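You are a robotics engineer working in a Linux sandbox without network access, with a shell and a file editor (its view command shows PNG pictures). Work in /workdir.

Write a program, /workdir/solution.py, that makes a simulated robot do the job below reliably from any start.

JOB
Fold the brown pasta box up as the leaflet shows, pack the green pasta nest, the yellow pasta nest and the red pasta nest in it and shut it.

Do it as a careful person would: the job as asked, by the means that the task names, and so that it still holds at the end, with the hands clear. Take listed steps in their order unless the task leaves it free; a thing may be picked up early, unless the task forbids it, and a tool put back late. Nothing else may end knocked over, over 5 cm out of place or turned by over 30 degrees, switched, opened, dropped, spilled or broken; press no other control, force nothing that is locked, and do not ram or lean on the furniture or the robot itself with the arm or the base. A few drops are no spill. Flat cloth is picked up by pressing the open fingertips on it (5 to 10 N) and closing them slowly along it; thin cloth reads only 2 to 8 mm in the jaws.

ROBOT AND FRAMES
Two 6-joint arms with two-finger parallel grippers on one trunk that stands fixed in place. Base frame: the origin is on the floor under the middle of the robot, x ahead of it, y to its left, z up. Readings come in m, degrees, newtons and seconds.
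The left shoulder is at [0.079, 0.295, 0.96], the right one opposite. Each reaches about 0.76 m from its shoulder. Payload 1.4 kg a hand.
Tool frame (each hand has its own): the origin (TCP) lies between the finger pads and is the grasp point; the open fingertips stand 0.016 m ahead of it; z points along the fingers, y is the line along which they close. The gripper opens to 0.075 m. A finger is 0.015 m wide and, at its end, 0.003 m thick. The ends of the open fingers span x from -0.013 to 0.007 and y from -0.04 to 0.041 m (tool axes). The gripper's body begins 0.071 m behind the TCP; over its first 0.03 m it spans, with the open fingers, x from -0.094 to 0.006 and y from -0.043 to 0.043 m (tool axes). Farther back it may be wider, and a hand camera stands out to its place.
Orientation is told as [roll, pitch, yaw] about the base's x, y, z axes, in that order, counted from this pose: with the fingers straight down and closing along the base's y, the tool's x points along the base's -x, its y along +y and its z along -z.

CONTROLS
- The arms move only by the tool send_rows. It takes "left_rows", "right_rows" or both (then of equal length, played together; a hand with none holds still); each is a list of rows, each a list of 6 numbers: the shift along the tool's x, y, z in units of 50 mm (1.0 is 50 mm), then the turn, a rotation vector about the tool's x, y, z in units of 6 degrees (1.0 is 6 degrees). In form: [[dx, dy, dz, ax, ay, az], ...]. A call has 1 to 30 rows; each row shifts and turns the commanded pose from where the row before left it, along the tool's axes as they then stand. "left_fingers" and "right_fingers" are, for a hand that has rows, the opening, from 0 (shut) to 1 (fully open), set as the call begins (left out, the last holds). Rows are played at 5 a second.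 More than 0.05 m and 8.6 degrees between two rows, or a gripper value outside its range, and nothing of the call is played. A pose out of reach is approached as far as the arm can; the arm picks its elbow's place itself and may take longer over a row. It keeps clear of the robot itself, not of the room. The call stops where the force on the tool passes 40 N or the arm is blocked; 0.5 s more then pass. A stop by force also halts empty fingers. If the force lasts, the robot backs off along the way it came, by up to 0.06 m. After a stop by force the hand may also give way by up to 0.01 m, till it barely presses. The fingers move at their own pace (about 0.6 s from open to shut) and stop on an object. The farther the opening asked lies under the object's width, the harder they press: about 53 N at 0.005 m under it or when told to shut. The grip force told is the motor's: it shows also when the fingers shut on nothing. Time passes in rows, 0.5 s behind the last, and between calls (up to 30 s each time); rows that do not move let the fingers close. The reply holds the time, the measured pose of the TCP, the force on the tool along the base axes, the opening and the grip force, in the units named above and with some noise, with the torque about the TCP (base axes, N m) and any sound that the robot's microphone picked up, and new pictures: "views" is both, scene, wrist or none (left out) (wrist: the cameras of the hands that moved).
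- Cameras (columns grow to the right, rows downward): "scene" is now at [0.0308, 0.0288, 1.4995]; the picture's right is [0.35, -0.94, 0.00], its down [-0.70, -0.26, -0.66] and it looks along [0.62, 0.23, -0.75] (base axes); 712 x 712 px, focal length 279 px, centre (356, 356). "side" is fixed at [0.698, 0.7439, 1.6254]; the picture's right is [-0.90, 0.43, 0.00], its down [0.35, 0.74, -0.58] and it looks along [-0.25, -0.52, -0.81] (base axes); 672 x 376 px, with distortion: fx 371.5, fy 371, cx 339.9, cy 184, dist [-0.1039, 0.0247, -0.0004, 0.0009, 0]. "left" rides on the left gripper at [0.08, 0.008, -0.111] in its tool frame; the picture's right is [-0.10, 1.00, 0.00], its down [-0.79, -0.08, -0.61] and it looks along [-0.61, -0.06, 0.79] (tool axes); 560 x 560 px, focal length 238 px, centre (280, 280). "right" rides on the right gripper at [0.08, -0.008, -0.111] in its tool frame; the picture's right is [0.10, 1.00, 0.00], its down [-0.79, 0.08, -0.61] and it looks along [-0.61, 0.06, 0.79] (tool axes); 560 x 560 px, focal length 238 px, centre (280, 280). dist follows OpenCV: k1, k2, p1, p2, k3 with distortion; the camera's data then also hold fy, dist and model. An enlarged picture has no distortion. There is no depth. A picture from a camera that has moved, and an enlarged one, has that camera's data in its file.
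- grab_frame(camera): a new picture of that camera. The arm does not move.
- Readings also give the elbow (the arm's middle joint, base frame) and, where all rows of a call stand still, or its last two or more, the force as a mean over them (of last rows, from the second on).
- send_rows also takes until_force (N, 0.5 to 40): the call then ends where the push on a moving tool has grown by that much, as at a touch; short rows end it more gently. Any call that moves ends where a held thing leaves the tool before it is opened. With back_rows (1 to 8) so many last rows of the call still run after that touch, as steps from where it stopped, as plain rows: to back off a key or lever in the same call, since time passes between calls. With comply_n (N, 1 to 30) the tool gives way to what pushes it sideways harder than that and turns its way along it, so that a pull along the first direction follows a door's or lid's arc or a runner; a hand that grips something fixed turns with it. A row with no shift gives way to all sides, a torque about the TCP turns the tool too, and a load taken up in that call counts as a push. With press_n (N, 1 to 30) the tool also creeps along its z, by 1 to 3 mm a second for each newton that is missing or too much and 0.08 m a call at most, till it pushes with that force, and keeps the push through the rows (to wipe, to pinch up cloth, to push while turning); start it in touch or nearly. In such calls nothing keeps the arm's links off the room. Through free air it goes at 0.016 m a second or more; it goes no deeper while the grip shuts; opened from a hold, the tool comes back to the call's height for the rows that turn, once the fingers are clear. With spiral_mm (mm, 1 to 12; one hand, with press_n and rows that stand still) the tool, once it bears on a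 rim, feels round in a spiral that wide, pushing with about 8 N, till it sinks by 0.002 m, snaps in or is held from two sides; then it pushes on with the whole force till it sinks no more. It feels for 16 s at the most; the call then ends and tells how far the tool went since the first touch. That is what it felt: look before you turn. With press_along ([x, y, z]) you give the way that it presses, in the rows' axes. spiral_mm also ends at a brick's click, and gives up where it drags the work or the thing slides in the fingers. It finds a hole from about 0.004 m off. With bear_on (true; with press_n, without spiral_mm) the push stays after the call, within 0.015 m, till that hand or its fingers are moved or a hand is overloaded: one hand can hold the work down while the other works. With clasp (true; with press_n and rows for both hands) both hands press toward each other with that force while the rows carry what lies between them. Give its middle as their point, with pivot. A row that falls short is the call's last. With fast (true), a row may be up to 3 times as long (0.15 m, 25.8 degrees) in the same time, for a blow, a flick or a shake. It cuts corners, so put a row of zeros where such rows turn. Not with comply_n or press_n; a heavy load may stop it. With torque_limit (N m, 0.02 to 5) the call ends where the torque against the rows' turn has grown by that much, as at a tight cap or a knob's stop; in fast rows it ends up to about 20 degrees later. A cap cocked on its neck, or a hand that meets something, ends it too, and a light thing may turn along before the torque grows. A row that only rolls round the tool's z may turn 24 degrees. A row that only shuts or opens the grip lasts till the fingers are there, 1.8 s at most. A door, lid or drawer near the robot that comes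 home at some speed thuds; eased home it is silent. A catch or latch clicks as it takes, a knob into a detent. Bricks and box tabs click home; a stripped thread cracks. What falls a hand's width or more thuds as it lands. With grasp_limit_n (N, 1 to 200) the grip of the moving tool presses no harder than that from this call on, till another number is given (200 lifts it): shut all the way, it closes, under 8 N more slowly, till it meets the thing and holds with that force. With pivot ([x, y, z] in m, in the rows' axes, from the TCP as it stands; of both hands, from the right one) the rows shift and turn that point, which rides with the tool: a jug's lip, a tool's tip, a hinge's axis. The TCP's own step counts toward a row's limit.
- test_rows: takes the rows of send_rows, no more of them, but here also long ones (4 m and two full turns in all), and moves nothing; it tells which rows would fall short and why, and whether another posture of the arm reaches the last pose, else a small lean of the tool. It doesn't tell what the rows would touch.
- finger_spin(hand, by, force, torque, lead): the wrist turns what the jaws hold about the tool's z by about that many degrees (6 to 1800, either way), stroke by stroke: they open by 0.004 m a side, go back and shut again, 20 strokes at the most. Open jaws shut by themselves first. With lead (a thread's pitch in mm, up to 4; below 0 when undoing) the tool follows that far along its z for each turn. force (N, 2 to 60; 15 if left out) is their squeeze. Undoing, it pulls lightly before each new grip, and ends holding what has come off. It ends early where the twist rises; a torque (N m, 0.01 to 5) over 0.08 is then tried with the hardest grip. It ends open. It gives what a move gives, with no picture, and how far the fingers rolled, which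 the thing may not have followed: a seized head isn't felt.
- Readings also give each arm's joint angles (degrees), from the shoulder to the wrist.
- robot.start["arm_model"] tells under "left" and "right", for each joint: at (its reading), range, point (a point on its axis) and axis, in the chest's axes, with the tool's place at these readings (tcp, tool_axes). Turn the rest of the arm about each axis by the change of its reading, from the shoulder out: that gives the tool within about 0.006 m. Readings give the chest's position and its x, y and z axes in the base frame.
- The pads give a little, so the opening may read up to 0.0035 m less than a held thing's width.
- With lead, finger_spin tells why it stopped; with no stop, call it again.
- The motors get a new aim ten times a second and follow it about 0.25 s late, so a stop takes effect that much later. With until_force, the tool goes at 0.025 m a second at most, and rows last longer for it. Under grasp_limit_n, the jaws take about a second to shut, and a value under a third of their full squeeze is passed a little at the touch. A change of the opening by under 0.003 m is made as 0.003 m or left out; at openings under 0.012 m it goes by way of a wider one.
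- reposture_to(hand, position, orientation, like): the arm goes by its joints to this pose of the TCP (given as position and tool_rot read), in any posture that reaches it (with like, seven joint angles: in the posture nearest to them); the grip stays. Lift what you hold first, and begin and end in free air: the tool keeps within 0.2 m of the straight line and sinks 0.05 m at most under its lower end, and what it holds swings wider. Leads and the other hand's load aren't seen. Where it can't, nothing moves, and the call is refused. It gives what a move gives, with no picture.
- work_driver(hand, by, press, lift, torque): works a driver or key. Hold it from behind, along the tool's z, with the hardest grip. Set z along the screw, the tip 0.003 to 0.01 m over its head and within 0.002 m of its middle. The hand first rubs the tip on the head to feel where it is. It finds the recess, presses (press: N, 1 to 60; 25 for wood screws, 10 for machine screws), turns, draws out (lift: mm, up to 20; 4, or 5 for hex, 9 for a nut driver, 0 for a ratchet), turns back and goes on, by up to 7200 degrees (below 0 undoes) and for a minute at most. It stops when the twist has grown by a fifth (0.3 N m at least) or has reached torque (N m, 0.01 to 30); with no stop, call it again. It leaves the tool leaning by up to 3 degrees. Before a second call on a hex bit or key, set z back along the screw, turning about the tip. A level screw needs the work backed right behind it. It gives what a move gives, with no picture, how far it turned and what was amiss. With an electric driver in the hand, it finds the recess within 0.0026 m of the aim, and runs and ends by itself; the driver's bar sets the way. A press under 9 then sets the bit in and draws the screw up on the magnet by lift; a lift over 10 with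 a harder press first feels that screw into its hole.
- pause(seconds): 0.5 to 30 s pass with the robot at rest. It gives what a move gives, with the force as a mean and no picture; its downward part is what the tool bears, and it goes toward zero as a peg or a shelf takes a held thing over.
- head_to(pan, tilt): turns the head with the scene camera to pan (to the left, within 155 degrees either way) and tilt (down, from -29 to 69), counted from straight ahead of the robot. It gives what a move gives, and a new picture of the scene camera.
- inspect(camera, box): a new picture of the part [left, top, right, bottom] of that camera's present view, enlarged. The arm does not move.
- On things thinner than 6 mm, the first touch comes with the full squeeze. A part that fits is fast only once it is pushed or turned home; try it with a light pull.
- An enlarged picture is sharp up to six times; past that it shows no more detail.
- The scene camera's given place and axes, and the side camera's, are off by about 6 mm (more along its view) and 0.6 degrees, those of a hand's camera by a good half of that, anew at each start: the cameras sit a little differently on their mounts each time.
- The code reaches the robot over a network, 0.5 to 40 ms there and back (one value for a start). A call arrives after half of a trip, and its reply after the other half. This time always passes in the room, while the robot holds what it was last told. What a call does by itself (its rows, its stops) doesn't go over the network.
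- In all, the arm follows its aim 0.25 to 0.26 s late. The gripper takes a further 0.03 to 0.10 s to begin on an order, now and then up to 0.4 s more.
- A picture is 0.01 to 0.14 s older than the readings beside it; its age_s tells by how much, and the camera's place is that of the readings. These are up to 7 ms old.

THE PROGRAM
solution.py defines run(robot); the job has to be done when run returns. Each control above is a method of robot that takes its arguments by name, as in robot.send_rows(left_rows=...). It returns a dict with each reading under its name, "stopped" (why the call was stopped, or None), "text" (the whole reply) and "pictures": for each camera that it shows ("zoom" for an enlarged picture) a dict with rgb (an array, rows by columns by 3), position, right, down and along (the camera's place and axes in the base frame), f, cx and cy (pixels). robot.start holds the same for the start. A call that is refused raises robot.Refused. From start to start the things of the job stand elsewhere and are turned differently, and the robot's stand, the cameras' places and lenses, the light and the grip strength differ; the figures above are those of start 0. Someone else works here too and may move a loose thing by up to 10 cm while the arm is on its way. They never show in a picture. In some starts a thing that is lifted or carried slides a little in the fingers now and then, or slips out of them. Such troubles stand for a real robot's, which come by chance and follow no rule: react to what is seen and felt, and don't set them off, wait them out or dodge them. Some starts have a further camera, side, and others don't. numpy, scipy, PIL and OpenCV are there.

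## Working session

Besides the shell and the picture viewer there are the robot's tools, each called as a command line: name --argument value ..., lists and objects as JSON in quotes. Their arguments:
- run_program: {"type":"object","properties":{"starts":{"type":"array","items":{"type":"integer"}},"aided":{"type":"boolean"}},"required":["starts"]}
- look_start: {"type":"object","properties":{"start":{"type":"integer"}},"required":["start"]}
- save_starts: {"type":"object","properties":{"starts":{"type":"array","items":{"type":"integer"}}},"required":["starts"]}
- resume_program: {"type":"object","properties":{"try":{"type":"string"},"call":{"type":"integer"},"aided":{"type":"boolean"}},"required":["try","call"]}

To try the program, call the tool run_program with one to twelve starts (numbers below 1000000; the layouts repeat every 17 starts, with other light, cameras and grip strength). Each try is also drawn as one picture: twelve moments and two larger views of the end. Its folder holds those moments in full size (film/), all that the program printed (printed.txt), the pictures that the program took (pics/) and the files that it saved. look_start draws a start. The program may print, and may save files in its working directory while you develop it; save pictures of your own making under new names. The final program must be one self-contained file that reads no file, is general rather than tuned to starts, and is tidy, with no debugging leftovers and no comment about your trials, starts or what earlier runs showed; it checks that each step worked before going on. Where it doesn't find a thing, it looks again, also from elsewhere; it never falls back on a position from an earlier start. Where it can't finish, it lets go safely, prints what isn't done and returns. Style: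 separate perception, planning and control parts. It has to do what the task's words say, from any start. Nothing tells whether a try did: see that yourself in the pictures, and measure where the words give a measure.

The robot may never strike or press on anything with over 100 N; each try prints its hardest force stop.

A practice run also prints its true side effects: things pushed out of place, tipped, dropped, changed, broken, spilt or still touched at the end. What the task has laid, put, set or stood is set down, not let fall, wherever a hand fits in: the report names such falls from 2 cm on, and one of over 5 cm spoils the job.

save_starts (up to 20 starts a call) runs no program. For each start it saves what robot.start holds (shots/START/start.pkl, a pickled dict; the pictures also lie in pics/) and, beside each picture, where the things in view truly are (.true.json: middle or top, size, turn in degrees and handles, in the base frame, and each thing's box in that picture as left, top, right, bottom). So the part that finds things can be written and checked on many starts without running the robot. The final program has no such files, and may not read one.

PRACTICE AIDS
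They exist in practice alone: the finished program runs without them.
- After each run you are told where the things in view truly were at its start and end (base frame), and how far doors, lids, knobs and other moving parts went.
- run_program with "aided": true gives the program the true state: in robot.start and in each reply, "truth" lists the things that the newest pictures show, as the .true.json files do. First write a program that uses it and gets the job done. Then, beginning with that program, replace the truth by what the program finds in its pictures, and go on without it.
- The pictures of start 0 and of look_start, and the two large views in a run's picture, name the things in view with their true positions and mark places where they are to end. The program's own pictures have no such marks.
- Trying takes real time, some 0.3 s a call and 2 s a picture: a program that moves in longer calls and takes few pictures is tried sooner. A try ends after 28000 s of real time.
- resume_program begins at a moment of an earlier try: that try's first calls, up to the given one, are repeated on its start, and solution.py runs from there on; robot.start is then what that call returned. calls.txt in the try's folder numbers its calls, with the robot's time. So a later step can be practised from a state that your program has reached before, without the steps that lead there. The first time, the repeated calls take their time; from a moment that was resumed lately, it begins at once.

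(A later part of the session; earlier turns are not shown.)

```bash
cd /workdir && for r in 063_start3 063_start9; do echo == $r; awk '/== 7/{f=1} /== 8/{f=0} f' runs/$r/log.txt | tail -24 | cut -c1-170; done; echo; awk '/== 7/{f=1} f' runs/064_start11/log.txt | awk '/roll:r0.0/{f=1} f' | head -62 | cut -c1-170
```

```text
== 063_start3
     . 267 r -1,-37,55 F-0,-0,-6 R14 g61 | l 2,100,3 F-0,-0,-15 R13 || L=84 R=85 lf=122 rf=114 F=92 T=72 I=12
     . 268 r -2,-36,50 F-0,0,-8 R13 g61 | l 2,100,3 F-0,-0,-15 R16 || L=90 R=89 lf=121 T=81 I=13
     . 269 r -1,-36,48 F1,1,-13 R21 g61 | l 2,100,3 F-1,-0,-15 R15 || L=91 R=90 lf=122 I=14
     . 270 r -1,-39,57 F0,0,1 R6 g61 | l 2,100,3 F-0,-0,-15 R15 || L=85 R=86 lf=106 rf=100 F=90 T=74 I=8
     . 271 r -2,-38,52 F-1,-0,-4 R6 g61 | l 2,100,3 F-0,-0,-15 R15 || L=88 R=88 lf=107 rf=101 F=91 T=79 I=11
     . 272 r -1,-38,44 F-0,-0,-5 R8 g61 | l 2,100,3 F-0,-0,-15 R14 || L=92 R=91 lf=105 T=88 I=15
     . 273 r -1,-38,43 F0,1,-9 R16 g61 | l 2,100,3 F-0,-0,-15 R15 || lf=104 rf=100 T=87 I=18
     . 274 r 0,-39,41 F1,1,-13 R18 g61 | l 2,100,3 F-0,-0,-15 R15 || lf=103 T=84 I=24
     . 275 r 2,-36,34 F-0,-2,-8 R12 g61 | l 2,100,3 F-0,-0,-15 R15 || lf=101 rf=99 T=78 I=42
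     . 276 r 0,-35,24 F-1,-5,-1 R4 g26 | l 2,100,3 F-0,-0,-15 R16 || L=90 R=90 lf=90 rf=90 F=88 T=97 I=50
     . 277 r -2,-33,3 F0,-0,-5 R11 g27 | l 2,100,3 F-0,-0,-15 R15 || F=89 I=62
     . 278 r -3,-41,2 F0,2,-6 R14 g9 | l 2,100,3 F-0,-0,-15 R14 || L=88 R=88 F=90 T=71 I=109
     . 279 r -3,-41,2 F0,2,-6 R14 g9 | l 2,100,3 F-0,-0,-15 R15 || 
     . 280 r -3,-59,2 F0,8,-9 R16 g49 || T=75 I=104
     . 281 r -3,-62,91 F-1,-1,5 R3 g50 || T=76 I=103
     . 282 l 0,100,13 F0,0,0 R3 || I=102
  LOOK #284 t=673 q=0.38 @459,102,3 err -1.5,-0.3,0.3 [T=13 I=-13] cpu 1: L=88 R=88 lf=90 rf=90 lb=93 rb=92 F=90 T=76 I=102
  PLAN click:l0.1 z(9,-1,-100)x(1,10,-0)
     click
    check 0.30/0.38
   !! heard: click, click
     . 287 l -1,-73,52 F1,-0,-7 R9 || L=89 R=89 T=81 I=98
     . 288 l 1,-73,70 F-0,-1,2 R2 || 
  LOOK #290 t=688 q=0.35 @459,101,4 err -1.4,-0.7,0.4 [T=9 I=-8] cpu 1: L=89 R=89 lf=90 rf=90 lb=93 rb=92 F=90 T=81 I=98
== 063_start9
     . 264 r -1,-34,46 F-0,0,-13 R17 g62 | l -2,99,4 F-0,0,-16 R21 || L=91 R=91 rf=116 F=92 T=83 I=13
     . 265 r -1,-34,45 F-0,-0,-17 R21 g62 | l -2,99,4 F-0,0,-16 R21 || L=92 T=82 I=15
     . 266 r -1,-38,57 F0,-0,1 R4 g62 | l -2,99,4 F-0,0,-16 R21 || L=85 R=87 lf=98 rf=89 F=86 T=77 I=7
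     . 267 r -1,-37,51 F-0,1,-3 R8 g62 | l -2,99,4 F-0,0,-16 R21 || L=87 R=88 rf=90 T=83 I=10
     . 268 r -1,-37,44 F-0,0,-5 R6 g62 | l -2,99,4 F-0,0,-16 R21 || L=90 R=89 lf=97 T=91
     . 269 r -1,-39,39 F-0,0,-7 R9 g62 | l -2,99,4 F-0,0,-16 R20 || L=92 R=90 lf=96 F=87 T=95 I=15
     . 270 r -2,-39,36 F-1,0,-9 R11 g62 | l -2,99,4 F-0,0,-16 R20 || R=89 lf=95 T=92 I=24
     . 271 r -1,-41,32 F-0,0,-9 R11 g62 | l -2,99,4 F-0,0,-16 R21 || lf=94 T=90 I=32
     . 272 r -1,-38,26 F-0,-2,-4 R4 g28 | l -2,99,4 F-0,0,-16 R21 || L=90 R=90 lf=90 F=88 T=96 I=51
     . 273 r -2,-32,1 F-0,-0,-3 R7 g28 | l -2,99,4 F-0,0,-16 R21 || F=89 T=97 I=60
     . 274 r -3,-40,0 F0,2,-3 R12 g9 | l -2,99,4 F-0,0,-16 R21 || L=88 R=88 F=90 T=71 I=110
     . 275 r -3,-40,0 F-0,2,-4 R10 g9 | l -2,99,4 F-0,0,-16 R21 || I=109
     . 276 r -3,-46,1 F-0,4,-4 R10 g49 || T=75 I=104
     . 277 r -3,-47,93 F1,0,2 R9 g50 || T=76 I=103
     . 278 l -5,99,12 F2,1,6 R2 || I=102
  LOOK #280 t=690 q=0.35 @383,32,32 err -0.5,1.1,0.3 [T=13 I=5 lw=-4] cpu 1: L=88 R=88 lf=90 rf=90 lb=92 rb=96 F=90 T=76 I=102
  PLAN click:r0.1 z(9,-0,-100)x(0,10,-0)
     click
    check 0.34/0.35
     . 283 r -5,-75,50 F1,1,-6 R6 || L=89 R=89 T=77
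   !! heard: click, click
     . 284 r -6,-75,49 F-0,1,-22 R26 || T=81 I=98
     . 285 r -7,-75,65 F-1,-1,4 R2 || 
  LOOK #287 t=705 q=0.38 @383,32,32 err -0.6,0.7,0.3 [T=9 I=-9 lw=-3] cpu 1: L=89 R=89 lf=90 rf=90 lb=92 rb=96 F=90 T=81 I=98

  PLAN hold:l0.0 z(-4,-8,-100)x(-10,-3,1) roll:r0.0 z(16,-0,-99)x(-10,0,-2)
    check 0.38/0.39
     . 283 l 3,104,4 F-0,-1,-17 R19 || 
     roll
     . 285 r -3,-38,64 F0,1,-3 R10 g62 | l 3,104,4 F-0,-1,-17 R19 || L=76 R=79 lf=113 rf=107 F=86 T=70 I=6
     . 286 r -1,-31,57 F1,0,-7 R9 g62 | l 3,104,4 F-0,-1,-17 R20 || L=81 R=83 lf=125 rf=118 F=93 T=72 I=8
     . 287 r -2,-30,56 F1,1,-13 R15 g62 | l 3,104,4 F-0,-1,-17 R20 || L=82 R=84 lf=126 T=70 I=13
     . 288 r -2,-31,54 F1,1,-17 R21 g62 | l 3,104,4 F-0,-1,-17 R18 || L=84 F=92 T=69 I=17
     . 289 r -3,-37,60 F-0,-1,-0 R10 g62 | l 3,104,4 F-0,-1,-17 R19 || L=80 R=82 lf=113 rf=105 F=86 T=74 I=8
     . 290 r -2,-32,55 F1,-0,-6 R7 g62 | l 3,104,4 F-0,-1,-17 R20 || L=84 R=85 lf=121 rf=112 F=91 I=10
     . 291 r -1,-32,49 F1,-1,-8 R8 g62 | l 3,104,4 F-0,-1,-17 R20 || L=89 R=89 lf=122 rf=113 T=79 I=13
     . 292 r -0,-31,47 F1,1,-12 R15 g62 | l 3,104,4 F-0,-1,-17 R18 || L=91 R=90 lf=123 F=92 T=80 I=15
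     . 293 r -1,-31,46 F2,1,-15 R20 g62 | l 3,104,4 F-0,-1,-17 R20 || L=92 rf=114 I=16
     . 294 r -3,-37,58 F0,0,1 R2 g62 | l 3,104,4 F-0,-1,-17 R20 || L=84 R=87 lf=103 rf=90 F=85 T=77 I=9
     . 295 r -2,-36,53 F-0,0,-4 R6 g62 | l 3,104,4 F-0,-1,-17 R20 || L=86 lf=106 rf=92 F=87 T=80 I=12
     . 296 r -1,-36,44 F0,-0,-5 R5 g62 | l 3,104,4 F-0,-1,-17 R20 || L=91 R=89 F=88 T=88 I=13
     . 297 r -1,-34,43 F0,1,-8 R13 g62 | l 3,104,4 F-0,-1,-17 R19 || L=92 lf=105 I=15
     . 298 r -2,-34,42 F1,0,-12 R17 g62 | l 3,104,4 F-0,-1,-17 R18 || T=87 I=18
     . 299 r -1,-34,42 F2,1,-15 R19 g62 | l 3,104,4 F-0,-1,-17 R20 || lf=104 T=86 I=20
     . 300 r -2,-37,61 F0,1,-2 R7 g62 | l 3,104,4 F-0,-1,-17 R20 || L=85 R=86 lf=92 rf=89 F=84 T=72 I=11
     . 301 r -3,-36,51 F-1,-1,-2 R6 g62 | l 3,104,4 F-0,-1,-17 R19 || L=87 R=87 rf=90 T=81 I=16
     . 302 r -2,-36,44 F-0,-0,-4 R8 g62 | l 3,104,4 F-0,-1,-17 R20 || L=89 R=89 F=85 T=88 I=17
     . 303 r -1,-36,37 F-0,-0,-4 R9 g62 | l 3,104,4 F-0,-1,-17 R19 || L=90 R=90 lf=91 rf=89 F=86 T=92 I=21
     . 304 r -2,-38,29 F-0,-1,-3 R6 g62 | l 3,104,4 F-0,-1,-17 R19 || lf=89 F=87 I=33
     . 305 r -1,-40,25 F-0,-1,-2 R8 g62 | l 3,104,4 F-0,-1,-17 R19 || lf=90 rf=90 F=88 T=97 I=34
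   STOP 306 stopped in row 2 (right hand): the held thing left the tool; the commanded pose is now the
     . 306 r -0,-35,25 F0,0,0 R2 g27 | l 1,103,3 F0,0,0 R5 || I=47
     . 307 r 0,-35,24 F0,-3,-1 R7 g26 | l 3,103,4 F-0,-1,-16 R22 || I=49
     . 308 r -0,-33,4 F1,1,-6 R6 g26 | l 3,103,4 F-0,-1,-16 R23 || F=89 I=62
     . 309 r -2,-41,3 F0,1,1 R8 g9 | l 2,103,4 F-0,-1,-16 R23 || L=88 R=88 F=90 T=71 I=109
     . 310 r -2,-41,3 F0,1,1 R8 g9 | l 2,103,4 F-0,-1,-16 R22 || 
     . 311 r -3,-42,1 F0,0,2 R7 g50 || T=70 I=108
     . 312 r -4,-43,91 F0,-0,4 R2 g50 || 
     . 313 l -2,100,10 F1,-0,6 R3 || 
  LOOK #317 t=643 q=0.33 l2/0.35 r9/0.35 @440,88,-2 err -0.6,-0.6,0.2 [] cpu 3: L=88 R=89 lf=92 rf=90 lb=90 rb=93 F=88 T=84 I=39 stale R lf rf F T I
  PLAN hold:l0.0 z(-4,-8,-100)x(-10,-3,1) roll:r0.0 z(16,-0,-99)x(-10,0,-2)
    check 0.29/0.33
     . 320 l -3,98,4 F1,0,-15 R23 || 
     roll
     . 322 r -3,-46,53 F1,0,2 R2 g62 | l -4,98,3 F1,1,-14 R23 || I=107
     . 323 r -2,-42,48 F1,1,-2 R7 g62 | l -4,98,3 F1,1,-14 R23 || 
     . 324 r -3,-43,37 F0,1,-1 R3 g62 | l -4,98,3 F1,1,-14 R23 || 
     . 325 r -4,-46,31 F0,1,-1 R1 g62 | l -4,98,3 F1,1,-14 R23 || 
     . 326 r -5,-48,22 F1,1,1 R6 g62 | l -4,98,3 F1,1,-14 R23 || 
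     . 327 r -5,-52,15 F1,1,3 R9 g62 | l -4,98,3 F1,1,-14 R24 || 
     . 328 r -4,-51,16 F0,-1,3 R3 g28 | l -4,98,3 F1,1,-14 R23 || 
     . 329 r -4,-44,1 F0,3,-6 R6 g28 | l -4,98,3 F0,1,-14 R23 || I=106
     . 330 r -2,-42,2 F1,2,-1 R7 g8 | l -4,98,3 F1,1,-14 R24 || I=110
     . 331 r -2,-42,2 F1,1,-0 R4 g9 | l -4,98,3 F1,1,-14 R23 || 
     . 332 r -1,-40,2 F1,1,-0 R2 g50 || I=109
     . 333 r -1,-41,97 F0,0,0 R9 g50 || I=108
     . 334 l -3,98,8 F1,1,7 R3 || 
  LOOK #338 t=677 q=0.34 l3/0.35 r9/0.35 @440,88,-2 err -0.7,-0.6,0.2 [] cpu 3: L=88 R=89 lf=92 rf=90 lb=90 rb=93 F=89 T=83 I=39 stale R lf rf F T I
  PLAN hold:l0.0 z(8,-4,-100)x(-3,10,-1) roll:r0.4 z(-0,0,-100)x(-10,0,0)
    check 0.31/0.34
     . 341 l -1,140,3 F0,0,-15 R24 || 
     roll
     . 343 r -20,-45,57 F0,1,-0 R9 g62 | l -1,140,3 F0,-0,-16 R24 || 
     . 344 r -19,-39,48 F1,2,-2 R10 g62 | l -1,140,3 F0,-0,-16 R25 || I=107
     . 345 r -23,-43,35 F1,0,1 R9 g62 | l -1,140,3 F0,-0,-16 R26 || 
     . 346 r -22,-44,30 F1,1,-0 R3 g62 | l -1,140,3 F0,-0,-16 R24 || 
     . 347 r -22,-47,21 F1,0,1 R10 g62 | l -1,140,3 F0,-0,-16 R25 || 
```

```bash
cd /workdir && cat src/b_shapes.py && cat dev/harness.py
```

```text
# ======================================================================================
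# Model of the box
# ======================================================================================
# The box's frame has its origin under the middle of the base, +y toward the lid and +z up.

CARD = 2.6
WALL = 48.0
NEST_RADIUS, NEST_HEIGHT, BOARD = 27.0, 24.0, 9.0


class Block:
    """A convex outline (anticlockwise), drawn out from one height to another, at a pose."""

    def __init__(self, frame, outline, low, high):
        self.frame, self.outline, self.low, self.high = frame, np.array(outline, float), low, high
        along = unit(np.roll(self.outline, -1, 0) - self.outline)
        self.normals = along[:, ::-1] * [1, -1]

    def distance(self, points):
        local = (points - self.frame[:3, 3]) @ self.frame[:3, :3]
        across = (local[..., :2] @ self.normals.T - dot(self.outline, self.normals)).max(-1)
        upward = np.maximum(self.low - local[..., 2], local[..., 2] - self.high)
        return np.hypot(np.maximum(across, 0), np.maximum(upward, 0)) + np.minimum(np.maximum(across, upward), 0)

    def hides(self, eye, points):
        """Which of the points the block hides from the eye."""
        eye = place(inverse(self.frame), eye)
        rays = place(inverse(self.frame), points) - eye
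        normals = np.vstack([np.c_[self.normals, np.zeros(len(self.normals))], Z, -Z])
        room = np.r_[dot(self.outline, self.normals), self.high, -self.low] - normals @ eye
        rate = rays @ normals.T
        share = room / np.where(np.abs(rate) < 1e-9, 1e-9, rate)
        enter = np.where(rate < 0, share, 0).max(1)
        return np.maximum(enter, 0) < np.minimum(np.where(rate >= 0, share, 1).min(1), 1)


def rectangle(left, right, near, far):
    return [(left, near), (right, near), (right, far), (left, far)]


class Panel:
    """A panel of the flat blank: what it hangs on, its crease, the way it sticks out and its outline."""

    def __init__(self, parent, crease, outward, outline):
        self.parent, self.outline = parent, np.array(outline, float)
        self.crease, self.outward = np.array([*crease, CARD / 2]), np.array([*outward, 0.0])
        self.axis = np.cross(self.outward, Z)
        self.length = ((self.outline - crease) @ outward).max()
        self.rim = np.vstack([np.linspace((*a, 0), (*b, 0), int(np.linalg.norm(b - a) / 40) + 1, endpoint=False)
                              for a, b in zip(self.outline, np.roll(self.outline, -1, 0))])

    def mirrored(self):
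        flip = np.array([-1, 1])
        return Panel(self.parent.replace('right', 'left'), self.crease[:2] * flip, self.outward[:2] * flip,
                     self.outline[::-1] * flip)


def _panels():
    right = {
        'right side': Panel('base', (91.5, 0), (1, 0), rectangle(91.5, 139.5, -73.6, 73.6)),
        'right front ear': Panel('right side', (116, -73.2), (0, -1), [
            (94.5, -73.2), (94.5, -133.5), (127.5, -133.5), (137.5, -113.5), (137.5, -73.2)]),
        'right back ear': Panel('right side', (116, 73.2), (0, 1), [
            (94.5, 73.2), (137.5, 73.2), (137.5, 109.6), (127.5, 129.6), (94.5, 129.6)]),
        'right wing': Panel('lid', (87, 211), (1, 0), [
            (87, 131.5), (97, 136), (103, 140), (115, 156), (126.3, 176), (126.3, 247.5), (87, 262)])}
    return {
        'base': Panel(None, (0, 0), (0, 1), rectangle(-91.5, 91.5, -76.5, 76.5)),
        'front wall': Panel('base', (0, -76.5), (0, -1), rectangle(-92.3, 92.3, -124.5, -76.5)),
        'wall top': Panel('front wall', (0, -124.5), (0, -1), rectangle(-88.3, 88.3, -131.1, -124.5)),
        'inner wall': Panel('wall top', (0, -131.1), (0, -1), [(-85.6, -178), (85.6, -178), (88.3, -131.1), (-88.3, -131.1)]),
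        'back wall': Panel('base', (0, 76.5), (0, 1), rectangle(-91.5, 91.5, 76.5, 124.7)),
        'lid': Panel('back wall', (0, 124.7), (0, 1), rectangle(-87, 87, 124.7, 267.7)),
        'flap': Panel('lid', (0, 267.7), (0, 1), [(-81.4, 267.7), (81.4, 267.7), (69.7, 308.5), (-69.7, 308.5)]),
        **right, **{name.replace('right', 'left'): panel.mirrored() for name, panel in right.items()}}


PANELS = _panels()


class Box:
    """Where the box is, how far each of its creases is folded, and where on its base which nests stand."""

    def __init__(self, frame, angles=None, nests=None):
        self.frame, self.nests = frame, nests or {}
        self.angles = {name: 0.0 for name in PANELS} | (angles or {})

    def folded(self, angles):
        return Box(self.frame, self.angles | angles, self.nests)

    def at(self, frame):
        return Box(frame, self.angles, self.nests)

    def holding(self, nests):
        return Box(self.frame, self.angles, nests)

    def panel(self, name):
        """What carries a panel's points from the flat blank to their place in the room."""
        panel = PANELS[name]
        if panel.parent is None:
            return self.frame
        return self.panel(panel.parent) @ swing(panel.crease, panel.axis, self.angles[name])

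    def blocks(self):
        return ({name: Block(self.panel(name), panel.outline, 0, CARD) for name, panel in PANELS.items()}
                | {colour: nest_block(place(self.frame, (*spot, CARD))) for colour, spot in self.nests.items()})

    def rim(self, names=PANELS):
        """Points along the edges of the panels."""
        return np.vstack([place(self.panel(name), PANELS[name].rim) for name in names])


def nest_block(foot):
    angles = np.arange(0, 360, 45)
    return Block(pose(foot), (NEST_RADIUS + 2) * np.c_[cosd(angles), sind(angles)], 0, NEST_HEIGHT)


# ======================================================================================
# Shape of the robot
# ======================================================================================

PLATFORM = Block(np.eye(4), rectangle(-72, 160, -415, 415), 820, 900)
TIP = 16.0
FULL_GAP = 75.0


def _balls(first, last, count, radius):
    return np.c_[np.linspace(first, last, count), np.full(count, radius)]


def _finger():
    """Balls (x, y, z, radius) that fill a finger whose pad lies at y = 0."""
    rows = []
    for z in (14.7, 11, 7, 2, -4, -10, -17, -24, -32, -40, -48):
        radius = np.interp(z, [-45, -8, 16], [11, 2.8, 1.25])
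        back = np.interp(z, [-42, -34, -22, 7, 16], [-94, -65, -45, -13, -4])
        count = int((6 - back - 2 * radius) / max(5, 1.6 * radius)) + 2
        rows.append(_balls((back + radius, radius, z), (6 - radius, radius, z), count, radius))
    return np.vstack(rows)


FINGER = _finger()
PALM = np.vstack([_balls((x, -29, -70), (x, 29, -70), 4, 15) for x in np.linspace(-80, -8, 5)]
                 + [_balls((-44, 0, -105), (-44, 0, -150), 3, 34), _balls((0, 0, -115), (60, 0, -115), 5, 9),
                    [(82, 0, -113, 16)]])


def hand_balls(gap):
    """Balls that fill the gripper, in the tool's frame."""
    finger = FINGER + [0, gap / 2, 0, 0]
    return np.vstack([finger, finger * [1, -1, 1, 1], PALM])


def rough_hand(gap):
    """A few balls round the gripper, in the tool's frame."""
    half = np.array([(0, 2, 8, 9), (-9, 3, -8, 15), (-17, 6, -32, 23), (-58, 9, -48, 24)]) + [0, gap / 2, 0, 0]
    half = np.vstack([half, (-70, 20, -70, 30), (-18, 20, -70, 30)])
    return np.vstack([half, half * [1, -1, 1, 1], (-44, 0, -108, 35), (-44, 0, -145, 35), (15, 0, -115, 14), (45, 0, -115, 14),
                      (82, 0, -113, 22)])


def carry(frames, balls):
    centres = place(frames, balls[:, :3])
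    return np.concatenate([centres, np.broadcast_to(balls[:, 3:], centres.shape[:-1] + (1,))], -1)


def clearance(balls, blocks):
    """The least distance from the balls (..., n, 4) to any of the blocks."""
    return np.min([(block.distance(balls[..., :3]) - balls[..., 3]).min(-1) for block in blocks], 0)


def apart(a, b):
    """The least distance from the balls a (..., n, 4) to the balls b (k, 4)."""
    distances = cdist(a[..., :3].reshape(-1, 3), b[:, :3]) - b[:, 3]
    return (distances.min(1).reshape(a.shape[:-1]) - a[..., 3]).min(-1)


# ---------------------------------------------------------------- development harness
import pickle,time,traceback,os
np.set_printoptions(precision=1, suppress=True, linewidth=170)
_log=open('log.txt','w')
def log(*a): print(*a,file=_log,flush=True)
SHORT={'left side':'L','right side':'R','left front ear':'lf','right front ear':'rf','left back ear':'lb','right back ear':'rb','front wall':'F','wall top':'T','inner wall':'I','back wall':'B','lid':'D','flap':'P','left wing':'lw','right wing':'rw'}
TRUE={'lid flap':'flap','left lid wing':'left wing','right lid wing':'right wing'}
def yaw(f): return np.degrees(np.arctan2(f[1,0],f[0,0]))
def fmt(v,k=0): return ','.join(f'{x:.{k}f}' for x in v)
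def show(a): return ' '.join(f'{k}={a[n]:.0f}' for n,k in SHORT.items() if abs(a.get(n,0))>0.5)
class Dev:
    truth=False; fresh=[]; calls=0; angles={}; frame=None; tilt=0; nests={}; map=np.eye(4); looks=[]; job=None; step=0; t=0; spots={}; said=''; trace=[]; tag=None
class Proxy:
    def __init__(s,robot): s.last=''; s.r=robot; s.start=robot.start; s.Refused=robot.Refused; s.note(robot.start)
    def note(s,r):
        Dev.t=r.get('t',Dev.t)
        if 'truth' in r: Dev.fresh=Dev.fresh*(s.last=='inspect')+[TRUE.get(t['name'][16:],t['name'][16:]) for t in r['truth']]
        for t in r.get('truth',[]):
            n=t['name'][16:]; n=TRUE.get(n,n)
            if t['name']=='brown pasta box': Dev.frame=pose([t['centre'][0]*1000,t['centre'][1]*1000,750],turn(Z,t['yaw'])); Dev.tilt=t['tilt']
            elif t['name'].startswith('brown pasta box') and n in PANELS: Dev.angles[n]=t['now']
            elif t['name'].endswith('pasta nest'): Dev.nests[t['name'].split()[0]]=np.r_[np.array(t['centre'])*1000-12*Z,t['tilt']]
    def __getattr__(s,name):
        def call(**k):
            Dev.calls+=1; r=getattr(s.r,name)(**k); s.note(r); s.last=name
            for l in r['text'].split('\n'):
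                if 'heard' in l or 'out of reach' in l: log('   !!',l[:120])
            if r.get('stopped'): log('   STOP',Dev.calls,str(r['stopped'])[:90])
            return r
        return call
def true_box(box): return box if Dev.frame is None else Box(Dev.map@Dev.frame,dict(Dev.angles),box.nests)
def wrap(cls,name):
    def deco(f):
        old=getattr(cls,name); setattr(cls,name,lambda s,*a,**k:f(s,lambda:old(s,*a,**k),*a,**k))
    return deco
@wrap(Rig,'play')
def _(s,old,paths,pace=STEADY,gaps=None,**k):
    ok=old()
    if pace<FAST and s.box is not None:
        b=true_box(s.box); out=[]
        for h in paths:
            spot=Dev.spots.get(h,TIP*Z); out.append(f"{h[0]} {fmt(place(inverse(b.frame)@s.tool(h),spot))} F{fmt(b.frame[:3,:3].T@s.push(h,spot))} R{np.linalg.norm(s.reply[h+'_contact_force']):.0f}"+(f" g{s.gap(h):.0f}" if s.gap(h)>1.5 else ''))
        Dev.trace.append(dict(call=Dev.calls,tag=Dev.tag,frame=b.frame,angles=dict(Dev.angles),**{h:(s.read(h),s.aims[h],s.reply[h+'_contact_force'],s.reply[h+'_torque'],Dev.spots.get(h)) for h in paths}))
        now=show(Dev.angles).split()+([f'@{fmt(b.frame[:2,3])},{yaw(b.frame):.0f}']+[f'tilt{Dev.tilt}']*(Dev.tilt>0) if Dev.frame is not None else [])
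        log('     .',Dev.calls,' | '.join(out),'||',' '.join(x for x in now if x not in Dev.said)); Dev.said=now
    return ok
for _n in ('_lift','_hoist','_push','_roll','_squeeze','_lay','_click','_lug','_carry','_slide'):
    @wrap(Hands,_n)
    def _(s,old,k,*a,**kw):
        Dev.spots[k.hand]=k.spot; log('    ',k.manner); return old()
@wrap(Hands,'perform')
def _(s,old,plan,check):
    for k in plan[::-1]: Dev.spots[k.hand]=k.spot
    d=lambda k:f"{k.manner}:{k.hand[0]}{k.cost:.1f} z({fmt((s.box.frame[:3,:3].T@k.tools[0,:3,2])*100)})x({fmt((s.box.frame[:3,:3].T@k.tools[0,:3,0])*10)})"
    log('  PLAN',' '.join(map(d,plan)),*([fmt(plan[0].boxes[-1].frame[:2,3]),round(yaw(plan[0].boxes[-1].frame))] if plan[0].manner in('lug','slide') else []))
    try: return old()
    except Mishap as e: log('  MISHAP',e); raise
@wrap(Hands,'withdraw')
def _(s,old): log('  withdraw'); old()
def record(kind,view,*a): Dev.looks.append((kind,Dev.calls-2*(kind=='box'),view.frame,view.f,view.centre,np.packbits(view.open),*a))
@wrap(Eyes,'zoom')
def _(s,old,*a): Dev.view=old(); return Dev.view
@wrap(Eyes,'from_hand')
def _(s,old,*a): Dev.view=old(); return Dev.view
@wrap(Eyes,'watch')
def _(s,old,hand,box):
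    v=old(); raw=s.rig.arms[hand].eye(s.rig.read(hand),s.rig.aims[hand]); d=place(v.frame@inverse(raw),box.frame[:3,3])-box.frame[:3,3]
    Dev.side.append((hand,Dev.calls,raw,v.f,v.centre,np.packbits(v.open))); Dev.note+=f' {hand[0]}{np.linalg.norm(d):.0f}/{agreement(v,box)[0]:.2f}'; return v
@wrap(Eyes,'find_box')
def _(s,old,box,worked,usual):
    t=time.process_time(); Dev.side=[]; Dev.note=''
    try: found,q=old()
    except Trouble:
        if not Dev.truth: raise
        found,q=box,0.3; log('  LOST')
    tb=true_box(found); stale={n:found.angles[n] for n in SHORT if n not in Dev.fresh}; tb=tb.folded(stale); pack=lambda b:(b.frame,b.angles,b.nests); record('box',Dev.view,pack(box),worked,pack(tb),pack(found),Dev.side[-2:])
    e=inverse(tb.frame)@found.frame; bad={n:found.angles[n]-tb.angles[n] for n in SHORT if abs(found.angles[n]-tb.angles[n])>2.5}
    log(f'  LOOK #{Dev.calls} t={Dev.t:.0f} q={q:.2f}{Dev.note} @{fmt(found.frame[:2,3])},{yaw(found.frame):.0f} err {fmt(e[:2,3],1)},{yaw(e):.1f} [{show(bad)}] cpu {time.process_time()-t:.0f}:',show(tb.angles),*(['stale',*map(SHORT.get,stale)] if 0<len(stale)<14 else []))
    if Dev.truth=='big':
        fix={n:tb.angles[n] for n,v in bad.items() if abs(v)>15 and n not in FRONT[1:]}; far=np.linalg.norm(e[:2,3])>5 or abs(yaw(e))>3
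        if fix or far: log('  REPAIR',show(fix),far); found=tb if far or 'front wall' in fix else found.folded(fix)
    elif Dev.truth: found=tb if np.linalg.norm(e[:2,3])>4 or abs(yaw(e))>2 else tb.at(found.frame)
    return found,q
@wrap(Job,'check_box')
def _(s,old):
    try: old()
    finally: log(f'    check {agreement(Dev.view,s.box)[0]:.2f}/{s.quality:.2f}')
@wrap(Job,'check_nest')
def _(s,old,colour,hand):
    try: d=old(); log('    nest off',d); return d
    finally: record('nest',Dev.view,colour,s.loose[colour],{c:place(Dev.map,p[:3]) for c,p in Dev.nests.items()})
@wrap(Job,'look_for_nests')
def _(s,old):
    if Dev.step==0 and Dev.frame is not None: Dev.map=s.box.frame@inverse(Dev.frame)
    old(); all_=s.loose|{c:place(s.box.frame,(*p,CARD)) for c,p in s.box.nests.items()}
    log(f'  NESTS #{Dev.calls}',*[f"{c} {fmt(s.box.nests.get(c,p))}"+(f" err {fmt(p-place(Dev.map,Dev.nests[c][:3]))}"+(f" tilt{Dev.nests[c][3]}" if Dev.nests[c][3] else '') if c in Dev.nests else '')+';' for c,p in all_.items()])
    checkpoint(s)
@wrap(Job,'look')
def _(s,old,*a): old(); checkpoint(s)
def plain(b): return dict(vars(b))
def checkpoint(j):
    h=j.hands; os.makedirs('ck',exist_ok=True)
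    pickle.dump(dict(step=Dev.step,map=Dev.map,arms={n:(a.offsets,a.shift,a.mount) for n,a in h.arms.items()},start=Dev.start,aims=h.aims,clicks=h.clicks,box=(h.box.frame,h.box.angles,h.box.nests),
        eyes=(j.eyes.error,{k:(v if k!='rgb' else np.zeros(v.shape[:2]+(0,),'u1')) for k,v in j.eyes.picture.items()}),table=(j.table.height,plain(j.table.top),[plain(b) for b in j.table.tall],[plain(b) for b in j.table.low]),
        job={k:v for k,v in vars(j).items() if k not in('hands','eyes','table')}),open(f'ck/{Dev.calls}.pkl','wb'))
    pickle.dump(Dev.looks,open('looks.pkl','wb'))
def make(cls,d): o=cls.__new__(cls); vars(o).update(d); return o
def restore(p,path):
    c=pickle.load(open(path,'rb')); now=p.start; Dev.start=c['start']; p.start=Dev.start|{'pictures':{h:v|{'rgb':np.zeros((560,560,0),'u1')} for h,v in Dev.start['pictures'].items()}}; j=Job(p); h=j.hands; h.reply=now
    for n,a in h.arms.items(): a.offsets,a.shift,a.mount=c['arms'][n]
    h.aims,h.clicks,h.box=c['aims'],c['clicks'],Box(*c['box']); j.eyes.error,j.eyes.picture=c['eyes']; vars(j).update(c['job'])
    t=c['table']; j.table=make(Table,dict(height=t[0],top=make(Block,t[1]),tall=[make(Block,b) for b in t[2]],low=[make(Block,b) for b in t[3]])); h.planner=Planner(h.arms,j.table); j.mind_nests()
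    Dev.map,Dev.step,Dev.calls=c['map'],c['step'],int(os.path.basename(path)[:-4])
    if 'left_position' not in now: h.reply=p.pause(seconds=0.5)
    return j
def develop(robot,truth=True,resume=None,first=None,last=99,extra=None):
    Dev.truth=truth; p=Proxy(robot)
    if resume: j=restore(p,resume)
    else:
        Dev.start={k:v for k,v in robot.start.items() if k not in('pictures','truth')}|{'pictures':{h:{k:v for k,v in robot.start['pictures'][h].items() if k!='rgb'} for h in HANDS}}; j=Job(p)
    Dev.job=j
    try:
        for i,(name,step) in enumerate(j.steps()):
            if (Dev.step if first is None else first)<=i<=last:
                Dev.step=i; log(f'== {i} {name} t={Dev.t:.0f}'); step()
        if extra: extra(j)
        log('DONE',f't={Dev.t:.0f} cpu={time.process_time():.0f}')
    except (Trouble,Mishap) as e: log('TROUBLE',e); j.let_go()
    except Exception: log('CRASH',traceback.format_exc()[-900:])
    pickle.dump(Dev.trace,open('trace.pkl','wb'))
    pickle.dump(Dev.looks,open('looks.pkl','wb'))
```

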